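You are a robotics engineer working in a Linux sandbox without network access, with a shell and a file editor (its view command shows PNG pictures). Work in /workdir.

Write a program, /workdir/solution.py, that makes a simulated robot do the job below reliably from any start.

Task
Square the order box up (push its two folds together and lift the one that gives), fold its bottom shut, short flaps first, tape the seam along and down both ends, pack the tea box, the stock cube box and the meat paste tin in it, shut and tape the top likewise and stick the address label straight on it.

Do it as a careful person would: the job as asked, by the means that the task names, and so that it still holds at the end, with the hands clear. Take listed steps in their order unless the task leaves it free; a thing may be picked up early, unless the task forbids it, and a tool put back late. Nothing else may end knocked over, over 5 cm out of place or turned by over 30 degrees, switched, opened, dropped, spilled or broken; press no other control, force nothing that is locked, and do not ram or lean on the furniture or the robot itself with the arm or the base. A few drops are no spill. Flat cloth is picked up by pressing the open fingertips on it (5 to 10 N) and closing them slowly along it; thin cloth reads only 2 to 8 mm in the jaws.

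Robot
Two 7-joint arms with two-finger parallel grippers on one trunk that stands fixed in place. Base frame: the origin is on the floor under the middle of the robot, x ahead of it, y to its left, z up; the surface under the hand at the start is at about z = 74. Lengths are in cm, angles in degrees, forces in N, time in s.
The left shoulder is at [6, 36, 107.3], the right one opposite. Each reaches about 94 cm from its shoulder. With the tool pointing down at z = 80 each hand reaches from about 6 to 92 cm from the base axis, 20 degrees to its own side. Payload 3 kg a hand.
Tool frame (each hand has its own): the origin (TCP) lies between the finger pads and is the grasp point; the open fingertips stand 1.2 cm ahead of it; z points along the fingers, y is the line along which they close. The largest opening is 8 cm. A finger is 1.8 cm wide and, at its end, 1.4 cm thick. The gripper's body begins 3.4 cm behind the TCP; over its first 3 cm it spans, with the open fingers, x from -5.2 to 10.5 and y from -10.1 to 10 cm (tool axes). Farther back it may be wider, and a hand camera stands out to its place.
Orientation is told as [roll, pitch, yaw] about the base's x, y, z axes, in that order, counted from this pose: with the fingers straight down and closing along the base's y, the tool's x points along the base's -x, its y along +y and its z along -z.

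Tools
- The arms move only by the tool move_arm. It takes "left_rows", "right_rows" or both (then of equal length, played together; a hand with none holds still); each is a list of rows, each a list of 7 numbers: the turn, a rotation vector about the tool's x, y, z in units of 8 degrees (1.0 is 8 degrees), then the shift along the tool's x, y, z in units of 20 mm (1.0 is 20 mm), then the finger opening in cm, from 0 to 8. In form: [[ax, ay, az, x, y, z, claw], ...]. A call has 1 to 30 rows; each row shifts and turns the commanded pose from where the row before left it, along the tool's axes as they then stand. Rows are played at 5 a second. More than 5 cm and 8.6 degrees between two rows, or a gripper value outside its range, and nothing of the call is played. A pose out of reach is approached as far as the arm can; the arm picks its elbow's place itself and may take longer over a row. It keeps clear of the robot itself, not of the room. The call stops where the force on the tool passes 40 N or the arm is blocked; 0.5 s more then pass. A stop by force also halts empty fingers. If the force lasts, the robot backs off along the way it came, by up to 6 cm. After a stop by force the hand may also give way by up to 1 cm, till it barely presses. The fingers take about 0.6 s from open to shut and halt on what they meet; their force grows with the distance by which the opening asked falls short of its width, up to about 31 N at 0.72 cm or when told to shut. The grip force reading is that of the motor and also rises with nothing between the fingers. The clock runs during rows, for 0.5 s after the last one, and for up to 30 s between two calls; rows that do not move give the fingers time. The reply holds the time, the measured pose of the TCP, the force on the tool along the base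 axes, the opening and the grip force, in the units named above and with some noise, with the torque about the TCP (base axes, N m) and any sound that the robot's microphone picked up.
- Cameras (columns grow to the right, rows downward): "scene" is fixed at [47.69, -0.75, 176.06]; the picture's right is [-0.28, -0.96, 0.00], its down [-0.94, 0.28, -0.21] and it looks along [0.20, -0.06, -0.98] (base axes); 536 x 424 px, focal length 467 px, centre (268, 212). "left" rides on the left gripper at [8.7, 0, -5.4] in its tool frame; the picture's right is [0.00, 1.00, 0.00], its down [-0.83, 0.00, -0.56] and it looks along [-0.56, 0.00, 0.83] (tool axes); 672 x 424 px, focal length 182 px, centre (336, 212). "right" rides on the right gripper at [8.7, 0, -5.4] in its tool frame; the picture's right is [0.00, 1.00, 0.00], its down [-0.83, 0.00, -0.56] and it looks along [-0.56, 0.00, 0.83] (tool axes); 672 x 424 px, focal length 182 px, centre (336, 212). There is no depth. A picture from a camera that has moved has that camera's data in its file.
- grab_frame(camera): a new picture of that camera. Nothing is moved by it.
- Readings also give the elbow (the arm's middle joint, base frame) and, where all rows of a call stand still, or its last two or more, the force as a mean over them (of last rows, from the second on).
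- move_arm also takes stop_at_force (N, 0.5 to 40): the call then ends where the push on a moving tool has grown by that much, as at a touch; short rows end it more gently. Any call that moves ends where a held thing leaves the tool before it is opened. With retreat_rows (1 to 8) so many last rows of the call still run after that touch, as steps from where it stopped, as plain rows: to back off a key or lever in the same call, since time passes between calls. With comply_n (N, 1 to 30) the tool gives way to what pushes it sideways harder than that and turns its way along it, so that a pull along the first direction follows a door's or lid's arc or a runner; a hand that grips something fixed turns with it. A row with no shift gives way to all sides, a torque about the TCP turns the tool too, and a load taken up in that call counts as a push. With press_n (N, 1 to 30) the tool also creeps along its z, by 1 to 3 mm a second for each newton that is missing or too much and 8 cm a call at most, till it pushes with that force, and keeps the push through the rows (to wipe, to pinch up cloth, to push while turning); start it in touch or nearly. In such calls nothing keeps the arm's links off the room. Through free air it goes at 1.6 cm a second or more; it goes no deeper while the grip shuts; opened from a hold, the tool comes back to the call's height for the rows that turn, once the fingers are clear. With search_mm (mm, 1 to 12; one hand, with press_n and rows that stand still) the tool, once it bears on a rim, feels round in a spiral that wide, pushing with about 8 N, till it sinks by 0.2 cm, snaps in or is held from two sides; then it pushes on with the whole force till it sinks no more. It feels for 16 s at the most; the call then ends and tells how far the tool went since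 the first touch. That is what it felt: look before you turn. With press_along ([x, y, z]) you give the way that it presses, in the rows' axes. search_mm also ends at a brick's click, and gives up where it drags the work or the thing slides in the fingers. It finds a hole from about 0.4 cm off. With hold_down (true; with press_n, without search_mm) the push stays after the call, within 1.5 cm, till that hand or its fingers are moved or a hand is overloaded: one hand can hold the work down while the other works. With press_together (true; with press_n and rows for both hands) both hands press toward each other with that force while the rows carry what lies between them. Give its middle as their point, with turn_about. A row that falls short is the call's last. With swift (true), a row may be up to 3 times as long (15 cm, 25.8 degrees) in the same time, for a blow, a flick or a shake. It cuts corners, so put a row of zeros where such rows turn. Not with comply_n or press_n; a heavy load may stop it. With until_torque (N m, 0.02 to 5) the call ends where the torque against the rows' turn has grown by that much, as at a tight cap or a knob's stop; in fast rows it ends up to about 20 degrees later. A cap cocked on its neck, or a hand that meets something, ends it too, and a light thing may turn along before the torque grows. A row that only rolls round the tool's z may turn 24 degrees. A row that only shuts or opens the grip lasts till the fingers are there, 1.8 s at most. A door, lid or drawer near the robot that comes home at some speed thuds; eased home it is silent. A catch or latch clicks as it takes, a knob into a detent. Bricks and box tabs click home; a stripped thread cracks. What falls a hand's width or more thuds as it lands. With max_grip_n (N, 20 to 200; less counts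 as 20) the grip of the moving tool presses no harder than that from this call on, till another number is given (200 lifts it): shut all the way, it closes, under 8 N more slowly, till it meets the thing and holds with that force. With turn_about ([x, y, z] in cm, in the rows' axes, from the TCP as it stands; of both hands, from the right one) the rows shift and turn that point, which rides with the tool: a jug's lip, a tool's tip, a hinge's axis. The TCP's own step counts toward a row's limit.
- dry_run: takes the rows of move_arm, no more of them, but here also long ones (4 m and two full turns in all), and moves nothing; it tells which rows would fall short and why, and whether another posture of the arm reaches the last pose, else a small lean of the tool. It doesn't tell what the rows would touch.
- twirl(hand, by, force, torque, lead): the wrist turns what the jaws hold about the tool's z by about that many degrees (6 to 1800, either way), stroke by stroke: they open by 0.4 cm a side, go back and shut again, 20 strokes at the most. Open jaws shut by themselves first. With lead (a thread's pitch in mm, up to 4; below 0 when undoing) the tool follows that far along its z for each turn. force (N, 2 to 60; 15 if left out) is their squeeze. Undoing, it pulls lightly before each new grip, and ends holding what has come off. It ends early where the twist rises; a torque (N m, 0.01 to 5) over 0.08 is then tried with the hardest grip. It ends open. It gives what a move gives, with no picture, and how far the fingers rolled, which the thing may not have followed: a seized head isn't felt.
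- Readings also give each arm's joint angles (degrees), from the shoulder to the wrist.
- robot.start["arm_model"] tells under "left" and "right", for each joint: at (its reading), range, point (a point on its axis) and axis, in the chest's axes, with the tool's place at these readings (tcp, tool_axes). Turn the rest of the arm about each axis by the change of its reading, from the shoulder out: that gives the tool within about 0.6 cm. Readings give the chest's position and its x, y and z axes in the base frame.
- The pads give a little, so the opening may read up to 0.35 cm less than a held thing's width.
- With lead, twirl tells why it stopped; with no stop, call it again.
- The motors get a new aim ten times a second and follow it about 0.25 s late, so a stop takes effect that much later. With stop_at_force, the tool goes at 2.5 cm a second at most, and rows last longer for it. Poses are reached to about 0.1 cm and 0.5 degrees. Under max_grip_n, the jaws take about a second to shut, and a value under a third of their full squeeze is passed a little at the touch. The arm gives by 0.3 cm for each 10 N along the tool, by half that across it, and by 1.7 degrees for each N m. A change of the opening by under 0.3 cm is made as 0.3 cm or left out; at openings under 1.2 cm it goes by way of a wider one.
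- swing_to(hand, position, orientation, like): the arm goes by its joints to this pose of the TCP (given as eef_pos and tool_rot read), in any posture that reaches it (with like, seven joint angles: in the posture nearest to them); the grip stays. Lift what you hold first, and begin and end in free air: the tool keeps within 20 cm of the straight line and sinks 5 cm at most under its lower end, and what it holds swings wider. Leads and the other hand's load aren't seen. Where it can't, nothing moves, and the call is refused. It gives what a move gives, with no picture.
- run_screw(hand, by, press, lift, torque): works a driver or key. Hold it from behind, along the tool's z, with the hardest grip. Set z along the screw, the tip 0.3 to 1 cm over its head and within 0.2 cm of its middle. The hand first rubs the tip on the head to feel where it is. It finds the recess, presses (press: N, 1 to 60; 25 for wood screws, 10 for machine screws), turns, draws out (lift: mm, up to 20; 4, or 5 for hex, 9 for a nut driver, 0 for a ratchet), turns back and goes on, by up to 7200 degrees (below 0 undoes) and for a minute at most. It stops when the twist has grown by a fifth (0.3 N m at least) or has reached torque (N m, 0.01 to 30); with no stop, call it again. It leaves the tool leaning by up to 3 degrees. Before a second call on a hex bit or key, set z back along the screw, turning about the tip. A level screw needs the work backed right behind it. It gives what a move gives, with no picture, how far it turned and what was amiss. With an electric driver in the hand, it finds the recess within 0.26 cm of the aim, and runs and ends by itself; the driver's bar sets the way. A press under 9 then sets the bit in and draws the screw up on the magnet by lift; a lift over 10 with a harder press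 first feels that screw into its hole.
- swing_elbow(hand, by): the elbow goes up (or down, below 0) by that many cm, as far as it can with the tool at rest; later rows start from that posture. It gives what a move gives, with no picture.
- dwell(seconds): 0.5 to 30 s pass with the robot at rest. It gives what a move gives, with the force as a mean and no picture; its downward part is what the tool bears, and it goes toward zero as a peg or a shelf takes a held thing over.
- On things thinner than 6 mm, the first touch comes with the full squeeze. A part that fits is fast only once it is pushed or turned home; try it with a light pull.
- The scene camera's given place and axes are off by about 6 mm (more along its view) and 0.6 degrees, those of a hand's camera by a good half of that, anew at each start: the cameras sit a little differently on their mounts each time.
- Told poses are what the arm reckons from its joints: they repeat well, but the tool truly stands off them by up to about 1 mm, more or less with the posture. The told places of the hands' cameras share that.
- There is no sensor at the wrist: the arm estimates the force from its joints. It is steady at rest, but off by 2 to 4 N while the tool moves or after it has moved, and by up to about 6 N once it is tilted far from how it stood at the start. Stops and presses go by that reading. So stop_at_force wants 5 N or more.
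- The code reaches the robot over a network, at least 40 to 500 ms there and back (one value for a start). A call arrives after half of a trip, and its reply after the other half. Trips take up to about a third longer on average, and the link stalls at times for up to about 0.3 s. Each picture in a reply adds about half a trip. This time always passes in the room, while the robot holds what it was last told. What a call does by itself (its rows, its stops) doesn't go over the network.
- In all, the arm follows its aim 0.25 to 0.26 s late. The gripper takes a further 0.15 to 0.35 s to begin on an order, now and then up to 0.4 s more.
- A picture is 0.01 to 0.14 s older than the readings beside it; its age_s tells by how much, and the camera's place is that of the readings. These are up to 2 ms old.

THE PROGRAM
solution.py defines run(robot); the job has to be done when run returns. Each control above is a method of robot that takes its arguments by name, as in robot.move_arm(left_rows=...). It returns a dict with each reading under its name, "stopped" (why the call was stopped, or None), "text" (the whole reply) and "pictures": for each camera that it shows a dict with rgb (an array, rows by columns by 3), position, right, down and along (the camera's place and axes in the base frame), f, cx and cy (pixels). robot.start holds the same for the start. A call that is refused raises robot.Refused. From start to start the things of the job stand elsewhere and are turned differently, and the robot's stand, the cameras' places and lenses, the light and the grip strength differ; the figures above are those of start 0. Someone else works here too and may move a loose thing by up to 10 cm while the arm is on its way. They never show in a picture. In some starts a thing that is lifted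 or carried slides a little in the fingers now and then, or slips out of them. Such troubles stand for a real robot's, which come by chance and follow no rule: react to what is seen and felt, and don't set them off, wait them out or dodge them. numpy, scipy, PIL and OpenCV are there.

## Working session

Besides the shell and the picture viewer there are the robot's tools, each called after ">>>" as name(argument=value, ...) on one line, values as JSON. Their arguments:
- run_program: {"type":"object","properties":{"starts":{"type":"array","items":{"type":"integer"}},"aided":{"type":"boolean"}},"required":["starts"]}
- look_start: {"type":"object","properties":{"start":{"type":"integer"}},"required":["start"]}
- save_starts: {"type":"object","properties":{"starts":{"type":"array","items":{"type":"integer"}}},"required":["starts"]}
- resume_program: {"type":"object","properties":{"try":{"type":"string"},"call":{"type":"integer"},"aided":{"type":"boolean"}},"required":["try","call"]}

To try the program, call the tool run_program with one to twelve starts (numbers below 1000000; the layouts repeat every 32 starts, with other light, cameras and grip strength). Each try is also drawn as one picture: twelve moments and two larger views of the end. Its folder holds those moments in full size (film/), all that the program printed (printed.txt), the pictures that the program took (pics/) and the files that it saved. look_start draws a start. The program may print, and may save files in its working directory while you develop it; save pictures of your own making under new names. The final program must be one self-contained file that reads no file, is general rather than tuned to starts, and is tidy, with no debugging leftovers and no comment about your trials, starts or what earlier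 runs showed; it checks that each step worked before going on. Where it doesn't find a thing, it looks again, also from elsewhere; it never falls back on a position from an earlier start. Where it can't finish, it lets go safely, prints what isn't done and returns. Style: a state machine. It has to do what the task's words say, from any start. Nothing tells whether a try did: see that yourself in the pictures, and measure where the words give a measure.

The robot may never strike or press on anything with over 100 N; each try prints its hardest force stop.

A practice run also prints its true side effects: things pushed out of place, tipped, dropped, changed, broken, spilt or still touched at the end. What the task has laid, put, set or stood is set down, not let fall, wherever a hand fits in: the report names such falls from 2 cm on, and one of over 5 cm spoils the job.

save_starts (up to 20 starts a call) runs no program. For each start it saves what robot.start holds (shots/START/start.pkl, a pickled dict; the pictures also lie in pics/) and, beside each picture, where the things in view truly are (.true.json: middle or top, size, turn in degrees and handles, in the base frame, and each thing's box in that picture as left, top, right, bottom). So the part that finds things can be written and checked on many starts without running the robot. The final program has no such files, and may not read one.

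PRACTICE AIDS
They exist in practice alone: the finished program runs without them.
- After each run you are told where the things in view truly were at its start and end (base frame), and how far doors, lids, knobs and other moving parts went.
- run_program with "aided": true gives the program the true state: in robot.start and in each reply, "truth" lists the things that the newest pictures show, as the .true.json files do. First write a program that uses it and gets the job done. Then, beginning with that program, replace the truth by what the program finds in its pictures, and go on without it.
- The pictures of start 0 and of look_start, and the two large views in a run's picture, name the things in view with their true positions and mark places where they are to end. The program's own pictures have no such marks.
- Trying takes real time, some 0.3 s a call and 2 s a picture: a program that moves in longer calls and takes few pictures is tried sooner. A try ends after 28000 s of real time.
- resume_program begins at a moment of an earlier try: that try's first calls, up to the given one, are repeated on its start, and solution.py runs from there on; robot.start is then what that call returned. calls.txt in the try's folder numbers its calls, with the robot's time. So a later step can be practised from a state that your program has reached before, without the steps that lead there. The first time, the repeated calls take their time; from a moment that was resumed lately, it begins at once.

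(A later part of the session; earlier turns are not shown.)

```bash
cd /workdir; ls runs/127_start14 runs/127_start14/film | head -60; awk '/^== tape call 240/,/^== tape call 282/' runs/127_start14/log.txt | cut -c1-230 | head -80
```

```text
runs/127_start14:
calls.txt
film
film.png
log.txt
pics
printed.txt
shots.pkl
solution.py
state_124.pkl
state_164.pkl
state_199.pkl
state_240.pkl
state_282.pkl
state_323.pkl
state_363.pkl
state_405.pkl
state_447.pkl
state_487.pkl

runs/127_start14/film:
00_220s.png
01_245s.png
02_307s.png
03_354s.png
04_395s.png
05_469s.png
06_529s.png
07_626s.png
08_703s.png
09_786s.png
10_927s.png
11_1020s.png
== tape call 240 t447
241 t450 l[49.0,18.8,38.9] F[3,-1,2] w7.96[-0.1,-19.9,0.6] q[-14,-32,34,142,15,47,11] r[49.0,-24.9,38.9] F[1,0,1] w7.99[0.0,-19.6,-0.1] q[-13,-34,26,146,14,47,4]  
   THING p60 tape gun None [0.28,0.0][0.42,0.0]  ([70.3, 13.6, 76.7], 130.0, 176)
244 t453 l[56.0,31.0,38.1] F[1,1,1] w7.96[0.1,-12.4,-0.3] q[-21,-18,25,132,8,52,-1] r[56.0,-37.1,38.1] F[2,0,1] w7.99[0.0,-12.3,0.1] q[-20,-18,18,133,7,52,-7]  
   THING p62 tape gun None [0.44,0.0][0.61,0.0]  ([70.3, 13.6, 76.7], 130.0, 176)
247 t457 l[44.2,13.9,44.0] F[-1,0,2] w7.96[0.2,-21.9,-0.1] q[-9,-41,36,140,17,56,16] r[44.2,-20.1,44.0] F[1,0,1] w7.99[-0.2,-22.0,0.0] q[-9,-44,29,144,16,55,9]  
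   THING p64 tape gun None [0.3,0.0][0.4,0.0]  ([70.3, 13.6, 76.7], 130.0, 176)
250 t459 l[49.9,20.0,29.0] F[2,0,2] w7.96[-0.4,-39.9,0.3] q[-22,-26,50,161,16,1,15] r[50.0,-27.9,29.1] F[0,0,1] w7.99[0.3,-39.8,0.2] q[-11,-24,29,166,20,-2,0]  
253 t462 l[61.9,33.8,30.1] F[-1,-1,0] w7.96[0.0,-5.1,24.9] q[-44,2,48,122,-5,52,31] r[61.8,-42.1,30.0] F[3,0,-2] w7.99[0.0,-5.1,-25.1] q[-38,2,32,122,-4,51,22]  
256 t466 l[66.0,22.1,28.0] F[0,1,2] w7.96[-0.2,5.3,-29.9] q[-33,26,54,102,-23,69,-2] r[66.0,-30.1,28.0] F[1,-1,0] w7.99[0.0,4.8,29.6] q[-32,19,42,106,-16,65,-13]  
259 t469 l[68.1,28.1,30.1] F[0,0,3] w7.96[0.3,-14.9,-85.1] q[-58,34,72,106,-21,60,-65] r[68.1,-36.0,29.9] F[3,1,1] w7.99[0.0,-15.0,85.0] q[-53,22,55,106,-4,59,-84]  
262 t471 l[60.0,26.0,29.9] F[2,2,2] w7.96[0.2,-25.0,-45.0] q[-97,19,105,137,-7,28,-33] r[60.0,-34.1,30.0] F[3,1,4] w7.99[-0.1,-25.0,45.0] q[-60,-10,58,134,43,41,-76]  
265 t475 l[58.0,16.0,38.1] F[-3,1,2] w7.96[-0.2,-4.9,9.9] q[-106,4,128,115,-6,63,36] r[58.0,-24.0,38.1] F[0,0,1] w7.99[-0.2,-4.7,-9.8] q[-72,-33,73,118,33,71,-1]  
   DROPPED p66 [68.4,13.9,129.7,-21.0] [0.13, 0.1, 0.24, 0.24, 0.05, 0.03, 0.26, 0.26] ([70.3, 13.6, 76.7], 130.0, 176, [[74.9, 5.3, 76.1]])
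268 t502 l[49.0,19.0,39.0] F[1,1,1] w7.96[0.2,-19.7,-0.2] q[-116,32,145,140,-35,54,48] r[49.2,-25.0,38.9] F[0,-1,1] w7.99[0.3,-20.0,-0.3] q[-45,-51,51,143,45,59,-18]  
269 swing left [5, -28, 17, 143, 1, 45, 21]
   things tea[1.0,0.4]err[-0.6,0.1,0.8] stock[0.0,0.96]err[0.5,-0.2,-2.3] meat[0.0,1.0]err[-0.1,0.2,0.0] label[0.88,0.39]err[-0.6,1.4,89.9]
   BOX p78 long flaps ajar -> long flaps ajar[61.3,-3.0,-9.2] [0.93,0.82][0.65,0.63][0.77,0.64] err[0.1,0.1,-0.2] bbf45 fbf45 ftf2 lbf95 lw88 rbf95 ([59.5, -11.6, 87.6], -9.0, 90)
272 t512 r[42.1,-57.9,40.0] F[1,-2,0] w7.99[-0.1,-0.1,0.3] q[-67,-29,30,133,15,73,-44]  
273 t515 l[67.2,13.7,41.3] F[1,0,-1] w0.94[9.3,-2.5,-94.6] q[15,10,5,96,-1,64,-74]  
274 swing left [15, 10, 5, 96, -1, 64, -74]
275 t519 l[70.1,12.6,16.5] F[0,0,2] w0.94[9.8,-2.6,-94.6] q[16,30,5,105,-4,35,-72]  
276 t523 l[70.1,12.6,10.9] F[0,1,4] w0.94[9.7,-2.5,-94.6] q[16,36,4,105,-5,30,-71]  
277 t526 l[75.5,17.1,8.9] F[0,-1,1] w0.94[9.7,-2.6,-94.5] q[11,44,5,94,-5,32,-77]  
   SHORT left by 2.0 q [11, 44, 5, 94, -5, 32, -77] elbow [33.0,30.0,124.0] every row is in reach
279 t528 l[75.4,17.1,31.8] F[-2,1,1] w0.94[9.7,-2.6,-94.5] q[9,26,8,88,-3,57,-77]  
SETBACK the tape gun did not lie where the right hand could take it
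280 t529 l[75.4,17.1,31.8] F[0,0,1] w2.45[9.7,-2.6,-94.6] q[9,26,8,88,-3,57,-77]  
281 t531 r[42.0,-58.0,40.0] F[1,0,-1] w7.99[-0.1,-0.1,0.2] q[-67,-29,30,133,15,73,-45]  
282 t532 l[75.4,17.2,33.8] F[0,2,2] w2.45[9.7,-2.6,-94.6] q[9,25,8,86,-3,60,-78] r[42.0,-58.0,40.0] F[1,0,0] w7.99[-0.1,-0.1,0.2] q[-67,-29,30,133,15,73,-45]  
== tape call 282 t532
```

```bash
cd /workdir; grep "DROPPED\|THING.*tape\|SETBACK\|==" runs/125_start26/log.txt | cut -c1-220 | head -40; echo; cat src/b_vision.py
```

```text
== tape call 132 t223
   THING p0 tape gun None [0.0,0.0][0.0,0.0]  ([83.7, 7.4, 78.9], 123.0, 90)
   THING p2 tape gun None [0.0,0.0][0.0,0.0]  ([83.7, 7.4, 78.9], 123.0, 90)
   THING p4 tape gun None [0.0,0.0][0.06,0.13]  ([83.7, 7.4, 78.9], 123.0, 90)
   DROPPED p6 [81.4,10.7,124.5,-21.0] [0.19, 0.19, 0.27, 0.28, 0.05, 0.03, 0.45, 0.45] ([83.7, 7.4, 78.9], 123.0, 90, [[88.8, -0.4, 77.2]])
SETBACK the tape gun did not lie where the right hand could take it
== tape call 175 t296
   THING p20 tape gun None [0.43,0.0][0.49,0.0]  ([83.7, 7.4, 78.9], 123.0, 90)
   THING p22 tape gun None [0.41,0.04][0.58,0.0]  ([83.7, 7.4, 78.9], 123.0, 90)
   THING p24 tape gun None [0.41,0.24][0.46,0.02]  ([83.7, 7.4, 78.9], 123.0, 90)
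   DROPPED p26 [81.4,10.7,124.3,-21.0] [0.15, 0.15, 0.2, 0.2, 0.05, 0.03, 0.37, 0.37] ([83.7, 7.4, 78.9], 123.0, 90, [[88.8, -0.4, 77.2]])
SETBACK the tape gun did not lie where the right hand could take it
== tape call 217 t379
   THING p40 tape gun None [0.44,0.0][0.51,0.0]  ([83.7, 7.3, 78.9], 124.0, 90)
   THING p42 tape gun None [0.38,0.04][0.6,0.0]  ([83.7, 7.3, 78.9], 124.0, 90)
   THING p44 tape gun None [0.45,0.14][0.61,0.0]  ([83.7, 7.3, 78.9], 124.0, 90)
   DROPPED p46 [81.4,10.6,124.5,-21.0] [0.14, 0.13, 0.2, 0.2, 0.04, 0.04, 0.37, 0.37] ([83.7, 7.3, 78.9], 124.0, 90, [[88.8, -0.5, 77.2]])
SETBACK the tape gun did not lie where the right hand could take it
== tape call 258 t461
   THING p60 tape gun None [0.47,0.0][0.6,0.0]  ([75.4, 1.0, 76.7], 154.0, 176)
   THING p62 tape gun None [0.42,0.0][0.58,0.0]  ([75.4, 1.0, 76.7], 154.0, 176)
   THING p64 tape gun None [0.44,0.0][0.65,0.0]  ([75.4, 1.0, 76.7], 154.0, 176)
   DROPPED p66 [77.1,-2.2,157.1,1.0] [0.15, 0.15, 0.27, 0.26, 0.04, 0.04, 0.21, 0.22] ([75.4, 1.0, 76.7], 154.0, 176, [[83.1, -4.6, 76.1]])
SETBACK the tape gun did not lie where the right hand could take it
== tape call 299 t545
   THING p80 tape gun None [0.44,0.0][0.65,0.0]  ([71.8, 10.0, 76.7], 151.0, 176)
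   THING p82 tape gun None [0.46,0.0][0.62,0.0]  ([71.8, 10.0, 76.7], 151.0, 176)
   THING p84 tape gun None [0.48,0.0][0.73,0.11]  ([71.8, 10.0, 76.7], 151.0, 176)
   DROPPED p86 [73.6,6.8,151.9,1.0] [0.1, 0.1, 0.25, 0.26, 0.04, 0.03, 0.23, 0.24] ([71.8, 10.0, 76.7], 151.0, 176, [[79.1, 4.0, 76.1]])
   THING p100 tape gun [73.7,6.8,-208.2,1.0] [0.77] err[0.0,0.2,0.8] ([71.8, 10.0, 76.7], 151.0, 176)
   THING p101 tape gun [73.6,6.9,-208.8,1.0] [0.9] err[0.1,0.1,0.2] ([71.8, 10.0, 76.7], 151.0, 176)
SETBACK the tape gun did not lie where the right hand could take it
== tape call 357 t675
   THING p102 tape gun [63.9,-47.5,10.7] [0.97,1.0][0.82,0.61] err[0.1,0.1,0.7] ([66.7, -45.3, 76.9], 10.0, 0)
SETBACK the box had to be slid back to its place
== tape call 375 t701
   THING p106 tape gun [64.0,-47.5,10.7] [0.98,0.98][0.94,0.63] err[0.2,0.1,0.7] ([66.7, -45.3, 76.9], 10.0, 0)
   THING p110 tape gun [64.0,-47.5,10.5] [1.0] err[0.2,0.1,0.5] ([66.7, -45.3, 76.9], 10.0, 0)
   THING p111 tape gun [63.9,-47.5,10.6] [0.97] err[0.1,0.1,0.6] ([66.7, -45.3, 76.9], 10.0, 0)
== inspect_tape call 433 t815



# ------------------------------------------------------------------ models
# A model is a list of convex faces in the frame of its Spot: along, across, up.

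def rectangle(length, width, along=0.0, across=0.0):
    return np.array([(1, 1), (-1, 1), (-1, -1), (1, -1)]) * (length / 2, width / 2) + (along, across)


def circle(radius, along=0.0, across=0.0):
    return np.array([(along + radius * cosd(a), across + radius * sind(a)) for a in range(0, 360, 18)])


def sheet(outline, height):
    return np.column_stack([outline, np.full(len(outline), height)])


def prism(outline, low, high):
    bottom, top = sheet(outline, low), sheet(outline, high)
    return [top] + [np.array([bottom[k - 1], bottom[k], top[k], top[k - 1]]) for k in range(len(top))]


def section(shear):
    """The corners of the box, seen along its tube."""
    signs = rectangle(2, 2)
    return signs @ [[LENGTH / 2 + BOARD * sind(shear), 0], [HALF_WIDTH * cosd(shear), WIDTH / 2 * sind(shear) + BOARD]]


def flaps(rim, angles, outward=Z):
    """The flaps on a rim, counted left, near, right, far. At 0 they go on from the walls, at 90 they are shut."""
    faces = []
    for start, end, angle in zip(rim, np.roll(rim, -1, axis=0), angles):
        edge = unit(end - start)
        hinge = np.array([start + 0.5 * edge, end - 0.5 * edge]) + BOARD * sind(angle) * outward
        faces.append(np.vstack([hinge, hinge[::-1] + FLAP * (outward * cosd(angle) + np.cross(Z, edge) * sind(angle))]))
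    return faces


def lying_tube(shear):
    corners = section(shear)
    faces = prism(corners, -WALL / 2, WALL / 2)[1:]
    for end in (-1, 1):
        faces += flaps(sheet(corners, end * WALL / 2), np.zeros(4), end * Z)
    return [face[:, (2, 0, 1)] * (1, -1, 1) + corners[0, 1] * Z for face in faces]


def standing_box(deck, shear, *flap_angles):
    faces = prism(section(shear), 0, deck - BOARD)
    return faces + flaps(faces[0], flap_angles)


FLAP_ANGLES = {'open': (0, 0, 0, 0), 'short flaps shut': (0, 90, 0, 90), 'long flaps ajar': (45, 90, 45, 90),
               'shut': (90, 90, 90, 90)}

GOODS = {'tea box': (10.0, 5.5, 4.0), 'stock cube box': (7.5, 4.8, 2.8), 'meat paste tin': (5.4, 5.4, 3.8)}

HANDLE = prism(rectangle(12.8, 2.0, -5.55), 1.6, 4.3)
ROLL, ROLL_RADIUS = np.array([6.85, 2.75, HANDLE_HEIGHT]), 5.2  # of tape, on the gun

# For each thing on the table: its colour, the parts that have that colour and the ways it is turned at first.
# The gun's Spot is where the jaws take it.
LOOKS = {
    'tea box': ('green', prism(rectangle(10.0, 5.5), 0, 4.0), range(0, 180, 20)),
    'stock cube box': ('orange', prism(rectangle(7.5, 4.8), 0, 2.8), range(0, 180, 20)),
    'meat paste tin': ('gold', [sheet(circle(2.7), 3.8)], [0]),
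    'tape gun': ('red', HANDLE + [sheet(circle(3.6, 6.85, 2.75), 5.4)], range(-48, 49, 8)),
    'label feeder': ('dark', prism(rectangle(11.0, 12.0), 0, 7.3), range(-36, 37, 18)),
}
# The same for things that have fallen on another side, with all the ways they can be turned.
FALLEN_LOOKS = {
    'tea box': ('green', prism(rectangle(10.0, 4.0), 0, 5.5), range(0, 180, 20)),
    'stock cube box': ('orange', prism(rectangle(7.5, 2.8), 0, 4.8), range(0, 180, 20)),
    'meat paste tin': ('red and gold', [face[:, (0, 2, 1)] + 2.7 * Z for face in prism(circle(2.7), -1.9, 1.9)],
                       range(0, 180, 30)),
    'tape gun': ('red', prism(rectangle(11.6, 2.0, -6.15), 1.6, 4.3) + [sheet(circle(3.6, 6.85, -2.75)[12:19], 5.2)],
                 range(-144, 216, 8)),
}
LABEL_PAPER = [sheet(rectangle(9.8, 7.6, -0.8), 0)]
FEEDER_HEIGHT = 7.5

# The room that each takes up, in blocks of length, width, height, along and across; the main one first.
BLOCKS = {
    **{name: [(*size, 0, 0)] for name, size in GOODS.items()},
    'tape gun': [(10.6, 10.6, 5.6, 6.9, 2.7), (13, 2.4, 4.4, -5.5, 0), (10, 6, 5.6, 14, -1.5)],
    'label feeder': [(11.2, 12, 7.7, 0, 0), (3.2, 7.8, 7.7, -7, 0)],
}
# The same for a gun that stands on its roll and its nose, or on its roll and its handle, by its pitch.
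BLOCKS_ON_EDGE = {49: [(6, 6, 10.2, 1.5, 0), (4, 3, 17, -3.5, 0), (6, 3, 22, -8.5, 0), (9, 6, 8, 9, 0)],
                  -21: [(6, 6, 10.2, -1.5, 0), (4, 6, 13.5, 4, 0), (3, 6, 16, 7.5, 0), (15, 3, 8, -11.5, 0)]}


# ------------------------------------------------------------------ vision

def ramp(value, zero, one):
    return np.clip((value - zero) / (one - zero), 0, 1)


class View:
    """The part of a hand camera's picture that is clear of the fingers."""

    ROWS = 262
    # Hue, its tolerance, and the strengths at which a colour begins and is full.
    HUES = {'card': (55, 25, 0.06, 0.3), 'orange': (55, 20, 0.3, 0.55), 'gold': (85, 15, 0.08, 0.25),
            'green': (160, 25, 0.06, 0.25), 'red': (4, 18, 0.25, 0.6)}
    # The lightness at which a grey begins and is full.
    GREYS = {'dark': (-0.3, -0.6), 'white': (-0.1, 0.25)}

    def __init__(self, hand, picture):
        self.hand = hand
        self.told = np.array(picture['position']), np.column_stack([picture[key] for key in ('right', 'down', 'along')])
        self.position, self.axes = self.told
        self.focal, self.centre = picture['f'], np.array([picture['cx'], picture['cy']]) - 0.5
        rgb = np.asarray(picture['rgb'], np.uint8)
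        self.grey = cv2.cvtColor(rgb[:self.ROWS], cv2.COLOR_RGB2GRAY)
        # Colours are taken relative to the grey things in view, starting from the gripper's body.
        logs = np.log(cv2.GaussianBlur(rgb.astype(np.float32), (0, 0), 0.8) + 6)
        chroma, light = -np.diff(logs, axis=2), logs.mean(axis=2)
        neutral = np.linalg.norm(chroma - np.median(chroma[-30:], axis=(0, 1)), axis=2) < 0.1
        chroma = (chroma - np.median(chroma[neutral], axis=0))[:self.ROWS]
        self.light = (light - np.median(light[neutral]))[:self.ROWS]
        self.hue = np.degrees(np.arctan2(chroma[..., 1], chroma[..., 0]))
        self.strength = np.linalg.norm(chroma, axis=2)
        self.maps = {}

    def correct(self, error):
        """Allow for the camera's seat on its mount: a shift and a turn in its own axes."""
        position, camera_axes = self.told
        self.position = position + camera_axes @ error[:3]
        self.axes = camera_axes @ Rotation.from_rotvec(error[3:], degrees=True).as_matrix()
        return self

    def project(self, points):
        local = (points - self.position) @ self.axes
        return self.centre + self.focal * local[..., :2] / np.maximum(local[..., 2:], 0.5)

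    def colour_map(self, colour):
        """From 0 to 1, how much each pixel has that colour. Print is filled in."""
        if colour not in self.maps:
            if ' and ' in colour:
                share = np.maximum(*map(self.colour_map, colour.split(' and ')))
            elif colour in self.HUES:
                hue, tolerance, faint, full = self.HUES[colour]
                share = ramp(np.abs(wrap(self.hue - hue)), tolerance + 8, tolerance) * ramp(self.strength, faint, full)
            else:
                share = ramp(self.strength, 0.28, 0.16) * ramp(self.light, *self.GREYS[colour])
            size = 3 if colour in ('card', 'red', 'dark') else 7
            self.maps[colour] = cv2.morphologyEx(share.astype(np.float32), cv2.MORPH_CLOSE, np.ones((size, size)))
        return self.maps[colour]

    @staticmethod
    def sample(image, pixels, outside=0.0):
        return map_coordinates(image, [pixels[..., 1], pixels[..., 0]], order=1, cval=outside, output=float)

    def share(self, colour, points):
        return self.sample(self.colour_map(colour), self.project(points))

    def outline(self, faces, points, tangents):
        """Which points on the edges lie on the outline of the faces, and its outward normals there."""
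        silhouette = np.zeros(np.add(self.grey.shape, 400), np.uint8)
        for face in faces:
            corners = np.clip(self.project(face) + 200, -9000, 9000)
            cv2.fillConvexPoly(silhouette, np.round(corners * 8).astype(np.int32), 1, shift=3)
        pixels = self.project(points)
        normals = (self.project(points + 0.05 * tangents) - pixels) @ [[0, 1], [-1, 0]]
        normals /= np.linalg.norm(normals, axis=1, keepdims=True) + 1e-9
        behind, ahead = (self.sample(silhouette, pixels + 200 + side * 2 * normals) for side in (-1, 1))
        chosen = np.flatnonzero(np.abs(behind - ahead) > 0.9)
        return chosen, pixels[chosen], (normals * np.sign(behind - ahead)[:, None])[chosen]

    def edges(self, colour, pixels, normals, reach):
        """How far along each normal the colour ends; nan where it does not."""
        steps = np.arange(-reach - 2.5, reach + 2.51, 0.25)
        profiles = self.sample(self.colour_map(colour), pixels[:, None] + steps[:, None] * normals[:, None], np.nan)
        weights = np.sin(np.linspace(0, 2 * np.pi, 21))
        drops = np.nan_to_num(sliding_window_view(profiles, 21, axis=1) @ weights / weights[:10].sum())
        offsets = steps[10:-10]
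        best = np.argmax(drops - 0.15 * np.abs(offsets) / reach, axis=1)
        return np.where(drops.max(axis=1, initial=0) > 0.3, offsets[best], np.nan)

    def features(self):
        """Rays in the camera's axes to the picture's key points, and their descriptors."""
        sift = cv2.SIFT_create(contrastThreshold=0.02, enable_precise_upscale=True)
        points, descriptors = sift.detectAndCompute(self.grey, None)
        rays = sheet((np.array([point.pt for point in points]) - self.centre) / self.focal, 1)
        return (rays / np.linalg.norm(rays, axis=1, keepdims=True),
                np.sqrt(descriptors / descriptors.sum(axis=1, keepdims=True)))


def ray_gaps(first, second, first_rays, second_rays):
    """By what angle, in radians, rays from two views miss each other."""
    base = unit(second.position - first.position)
    first_rays, second_rays = first_rays @ first.axes.T, second_rays @ second.axes.T
    first_normals, second_normals = np.cross(base, first_rays), np.cross(base, second_rays)
    return ((first_normals * second_rays).sum(axis=-1)
            / np.sqrt((first_normals ** 2).sum(axis=-1) + (second_normals ** 2).sum(axis=-1)))


def search(views, colour, faces, spots, height):
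    """The likeliest of the spots, best first: the model has its colour there and its surroundings have not."""
    middles = [face.mean(axis=0) for face in faces]
    rims = [np.vstack([face, (face + np.roll(face, 1, axis=0)) / 2]) for face in faces]
    inside = np.vstack([middle + 0.8 * (rim - middle) for middle, rim in zip(middles, rims)] + middles)
    low, high = inside.min(axis=0), inside.max(axis=0)
    ring = sheet((low + high)[:2] / 2 + circle(1.0) * (0.7 * (high - low)[:2] + 2), (low + high)[2] / 2)
    merits = []
    for part in np.array_split(spots, len(spots) // 1500 + 1):
        turns = Rotation.from_euler('z', part[:, 2:], degrees=True).as_matrix()
        points = np.vstack([inside, ring]) @ turns.transpose(0, 2, 1) + sheet(part[:, :2], TABLE + height)[:, None]
        shares = sum(view.share(colour, points) for view in views)
        merits.extend(shares[:, :len(inside)].mean(axis=1) - 0.6 * shares[:, len(inside):].mean(axis=1))
    merits = np.array(merits)
    while merits.max() > 0.15:
        best = spots[np.argmax(merits)]
        merits[np.linalg.norm((spots - best) * (1, 1, 0.03), axis=1) < 4] = 0
        yield best


def fit(views, colour, model, guess, height):
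    """Move x, y, yaw and the model's own angles until its outline lies on the colour's edges.

    Returns them with the share of the outline that does, in each view.
    """
    def placed(values):
        turn = rot(Z, values[2])
        return [face @ turn.T + (values[0], values[1], TABLE + height) for face in model(*values[3:])]

    def sides(values):
        faces = placed(values)
        starts = np.vstack(faces)
        return starts, np.vstack([np.roll(face, -1, axis=0) for face in faces]) - starts

    def edge_points(values):
        starts, spans = sides(values)
        return starts[owners] + fractions[:, None] * spans[owners]

    def misses(values):
        points = edge_points(values)
        return np.concatenate([((view.project(points[chosen]) - targets) * normals).sum(axis=1)
                               for view, chosen, targets, normals in matches] + [(values - guess)[2:] / 15])

    values = guess = np.array(guess, float)
    counts = np.ceil(np.linalg.norm(sides(values)[1], axis=1) / 0.9).astype(int)
    owners = np.repeat(np.arange(len(counts)), counts)
    fractions = np.concatenate([(np.arange(count) + 0.5) / count for count in counts])
    for reach in (14, 9, 6, 4, 3, 2):
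        matches, support = [], []
        for view in views:
            chosen, pixels, normals = view.outline(placed(values), edge_points(values), sides(values)[1][owners])
            offsets = view.edges(colour, pixels, normals, reach)
            seen = np.isfinite(offsets)
            matches.append((view, chosen[seen], (pixels + offsets[:, None] * normals)[seen], normals[seen]))
            in_picture = np.isfinite(view.sample(view.light, pixels, np.nan))
            support.append(np.sum(np.abs(offsets[seen]) < reach) / max(in_picture.sum(), len(chosen) / 2, 1))
        values = least_squares(misses, values, bounds=(guess - 20, guess + 20), loss='cauchy', f_scale=reach / 3,
                               max_nfev=8).x
    return values, np.array(support)


def locate(views, colour, model, spots, angles=(), height=0.0, tries=8, taken=lambda spot: False):
    """The best fit from among the spots that are not taken, and its support in each view."""
    fits = [(Spot(0, 0, 0), np.zeros(len(views)))]
    for guess in islice(search(views, colour, model(*angles), spots, height), tries):
        values, support = fit(views, colour, model, [*guess, *angles], height)
        if not taken(Spot(*values[:3])):
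            fits.append((Spot(*values[:3]), support))
            if support.mean() > 0.8:
                break
    return max(fits, key=lambda found: found[1].max() + found[1].mean())


def grid(xs, ys, yaws):
    return np.array(list(product(xs, ys, yaws)), float)


def all_over(yaws):
    return grid(np.arange(42, 103, 1.5), np.arange(-76, 53, 1.5), yaws)


def around(spot, span, turn):
    offsets = np.arange(-span, span + 0.1, 1.5)
    return grid(spot.x + offsets, spot.y + offsets, spot.yaw + np.arange(-turn, turn + 1, 10))


def see_box(views, shapes, yaw, deck):
    """Which of the shapes the box has and where it is, or None. The first shape has the benefit of the doubt."""
    models = {'flat': (partial(lying_tube, 2), ()), 'lying': (lying_tube, (63,)),
              **{shape: (partial(standing_box, deck), (90, *angles)) for shape, angles in FLAP_ANGLES.items()}}
    spots = grid(np.arange(48, 87, 2), np.arange(-40, 21, 2), yaw + np.arange(-25, 26, 10))
    fits = {shape: locate(views, 'card', models[shape][0], spots, models[shape][1], tries=2) for shape in shapes}
    shape = max(fits, key=lambda shape: fits[shape][1].mean() + 0.08 * (shape == shapes[0]))
    spot, support = fits[shape]
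    return (shape, replace(spot, yaw=wrap(spot.yaw + 35, 180) - 35)) if support.mean() > 0.55 else None


def facing_roll(views, gun):
    """The handle of a fallen gun looks the same from both ends. The roll of tape tells which is the front."""
    def roll_seen(spot):
        rim = np.array([spot.point(*point, 5.2) for point in circle(4.4, 6.85, -2.75)])
        return sum(view.share('orange', rim).sum() for view in views)

    return max(gun, replace(gun.moved(-12.3), yaw=wrap(gun.yaw + 144) + 36, fallen=True), key=roll_seen)


def facing_lid(views, tin):
    """A fallen tin has much the same outline from all sides. Its golden ends tell how it is turned."""
    view = max(views, key=lambda view: view.share('red', sheet(circle(1.5, tin.x, tin.y), TABLE + 4)).sum())

    def lid_seen(spot):
        facing = unit(view.position - spot.point(up=2.7)) @ spot.across
        lid = np.array([spot.point(along, 1.9 * np.sign(facing), up) for along, up in circle(1.8, 0, 2.7)])
        return abs(facing) * (view.share('gold', lid).mean() - 0.5)

    return max((replace(tin, yaw=yaw) for yaw in range(0, 180, 5)), key=lid_seen)


def see_thing(views, name, taken, near=None, sure=0.68, anyhow=False):
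    """Where the thing is, or None. With anyhow it may have fallen, else it lies as it did."""
    def attempt(fallen):
        colour, faces, yaws = (FALLEN_LOOKS if fallen else LOOKS)[name]
        if anyhow:
            yaws = FALLEN_LOOKS[name][2]
        elif near and name == 'tape gun':
            yaws = near.yaw + np.array(LOOKS[name][2])
        places = around(near, 12, 0) if near else all_over([0])
        spots = np.vstack([places * (1, 1, 0) + (0, 0, yaw) for yaw in yaws])
        spot, support = locate(views, colour, lambda: faces, spots, tries=8 if near else 20, taken=taken)
        return replace(spot, fallen=fallen), support.max()

    spot, support = max(map(attempt, (False, True) if anyhow else (bool(near and near.fallen),)),
                        key=lambda found: found[1] - 0.05 * found[0].fallen)
    if spot.fallen and name == 'tape gun' and anyhow:
        spot = facing_roll(views, spot)
    elif spot.fallen and name == 'meat paste tin':
        spot = facing_lid(views, spot)
    return spot if support > sure else None


def see_dropped_gun(views, taken):
    """Where the gun is and how it lies or stands, or None. It takes views from several sides to tell."""
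    def attempt(faces, height=0.0, **how):
        spot, _ = locate(views, 'red', lambda: faces, all_over(range(-144, 216, 9)), height=height, taken=taken)
        spot, support = locate(views, 'red', lambda: faces, around(spot, 0, 0), height=height)
        return replace(spot, **how), support

    def on_edge(pitch):
        turn = rot(Y, pitch) @ rot(X, -90)
        return attempt([(face - ROLL) @ turn.T for face in HANDLE], ROLL_RADIUS, fallen=True, pitch=pitch)

    spot, support = max(attempt(LOOKS['tape gun'][1]), attempt(FALLEN_LOOKS['tape gun'][1], -0.4, fallen=True),
                        *map(on_edge, BLOCKS_ON_EDGE), key=lambda found: found[1].mean())
    if spot.fallen and not spot.pitch:
        spot = facing_roll(views, spot)
    return spot if np.sum(support > 0.45) >= 3 else None


def see_in_box(view, name, box):
    """Whether some square centimetres of the thing's colour show inside the box, however it lies there."""
    floor = np.array([box.point(along / 2, across / 2, 3) for along, across in product(range(-22, 23), range(-16, 17))])
    shows = view.share(FALLEN_LOOKS[name][0], floor) > 0.7
    if name == 'stock cube box':  # the tape in the seam has its colour, but lies in the shade
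        shows &= view.sample(view.light, view.project(floor)) > -1
    return shows.sum() / 4 > 6


def see_gun_slip(views, pose):
    """How the gun has shifted and turned in the jaws of the hand at that pose, in its tool frame, or None."""
    # It can only move in the plane of the pads, so that plane takes the table's place.
    plane = pose[1][:, (0, 2, 1)] * (-1, 1, 1)
    for view in views:
        view.position, view.axes = (view.position - pose[0]) @ plane + TABLE * Z, plane.T @ view.axes
    handle = [(face - HANDLE_HEIGHT * Z)[:, (0, 2, 1)] * (1, -1, 1) for face in HANDLE]
    spot, support = locate(views, 'red', lambda: handle, grid(range(-1, 12), (-1, 0, 1), range(-20, 25, 4)))
    return (np.array([-spot.x, 0, spot.y]), rot(Y, spot.yaw)) if support.max() > 0.5 else None


def see_label(views, near, height):
    spot, support = locate(views, 'white', lambda: LABEL_PAPER, around(near, 7.5, 30), height=height)
    return spot if support.max() > 0.7 else None


def see_tape(views, box, deck):
    """Whether tape covers both sides of the seam and runs down the near end."""
    def covered(points, beside):
        def strength(view, across):
            return view.sample(view.strength, view.project(points + across * box.across), np.nan)
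        return max(np.mean(np.minimum(strength(view, -0.6), strength(view, 0.6))
                           > np.fmin(strength(view, -beside), strength(view, beside)) + 0.08) for view in views)
    return (covered(np.array([box.point(along, 0, deck) for along in range(-11, 12)]), 6) > 0.85
            and covered(np.array([box.point(-HALF_LENGTH, 0, deck - down) for down in (1, 1.5, 2, 2.5, 3)]), 6) > 0.7)


def see_table_edge(views):
    """The x of the table's near edge: there the light changes all along a line, in every view."""
    xs = np.arange(30, 66, 0.25)
    points = grid(xs, np.arange(-50, 41, 2), [TABLE])
    steps = [np.abs(view.sample(view.light, view.project(points + 0.4 * X), np.nan)
                    - view.sample(view.light, view.project(points - 0.4 * X), np.nan)) for view in views]
    mean = np.nansum(steps, axis=0) / np.maximum(np.isfinite(steps).sum(axis=0), 3)
    return xs[np.median(mean.reshape(len(xs), -1), axis=1).argmax()]


class Cameras:
    """The two hand cameras."""

    def __init__(self, robot):
        self.robot = robot
        self.errors = {hand: np.zeros(6) for hand in SIDE}

    def look(self, *hands):
        return [View(hand, self.robot.grab_frame(camera=hand)['pictures'][hand]).correct(self.errors[hand])
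                for hand in hands]

    def calibrate(self, views):
        """Find how the cameras sit on their mounts, from points that several views share."""
        matches = []
        for (first, (rays, looks)), (second, (other_rays, other_looks)) in combinations(
                [(view, view.features()) for view in views], 2):
            likeness = looks @ other_looks.T * (np.abs(ray_gaps(first, second, rays[:, None], other_rays)) < 0.03)
            partners = likeness.argmax(axis=1)
            second_best, best = np.sort(likeness, axis=1)[:, -2:].T
            sure = ((likeness.argmax(axis=0)[partners] == np.arange(len(rays)))
                    & (best > 0.88) & (1 - best < 0.55 * (1 - second_best)))
            matches.append((first, second, rays[sure], other_rays[partners[sure]]))

        def misses(errors):
            self.errors = dict(zip(SIDE, errors.reshape(2, 6)))
            for view in views:
                view.correct(self.errors[view.hand])
            return np.concatenate([views[0].focal * ray_gaps(*match) for match in matches] + [0.6 * errors])

        errors = np.zeros(12)
        for scale in (2, 0.8, 0.3):
            errors = least_squares(misses, errors, loss='cauchy', f_scale=scale).x
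        misses(errors)
```

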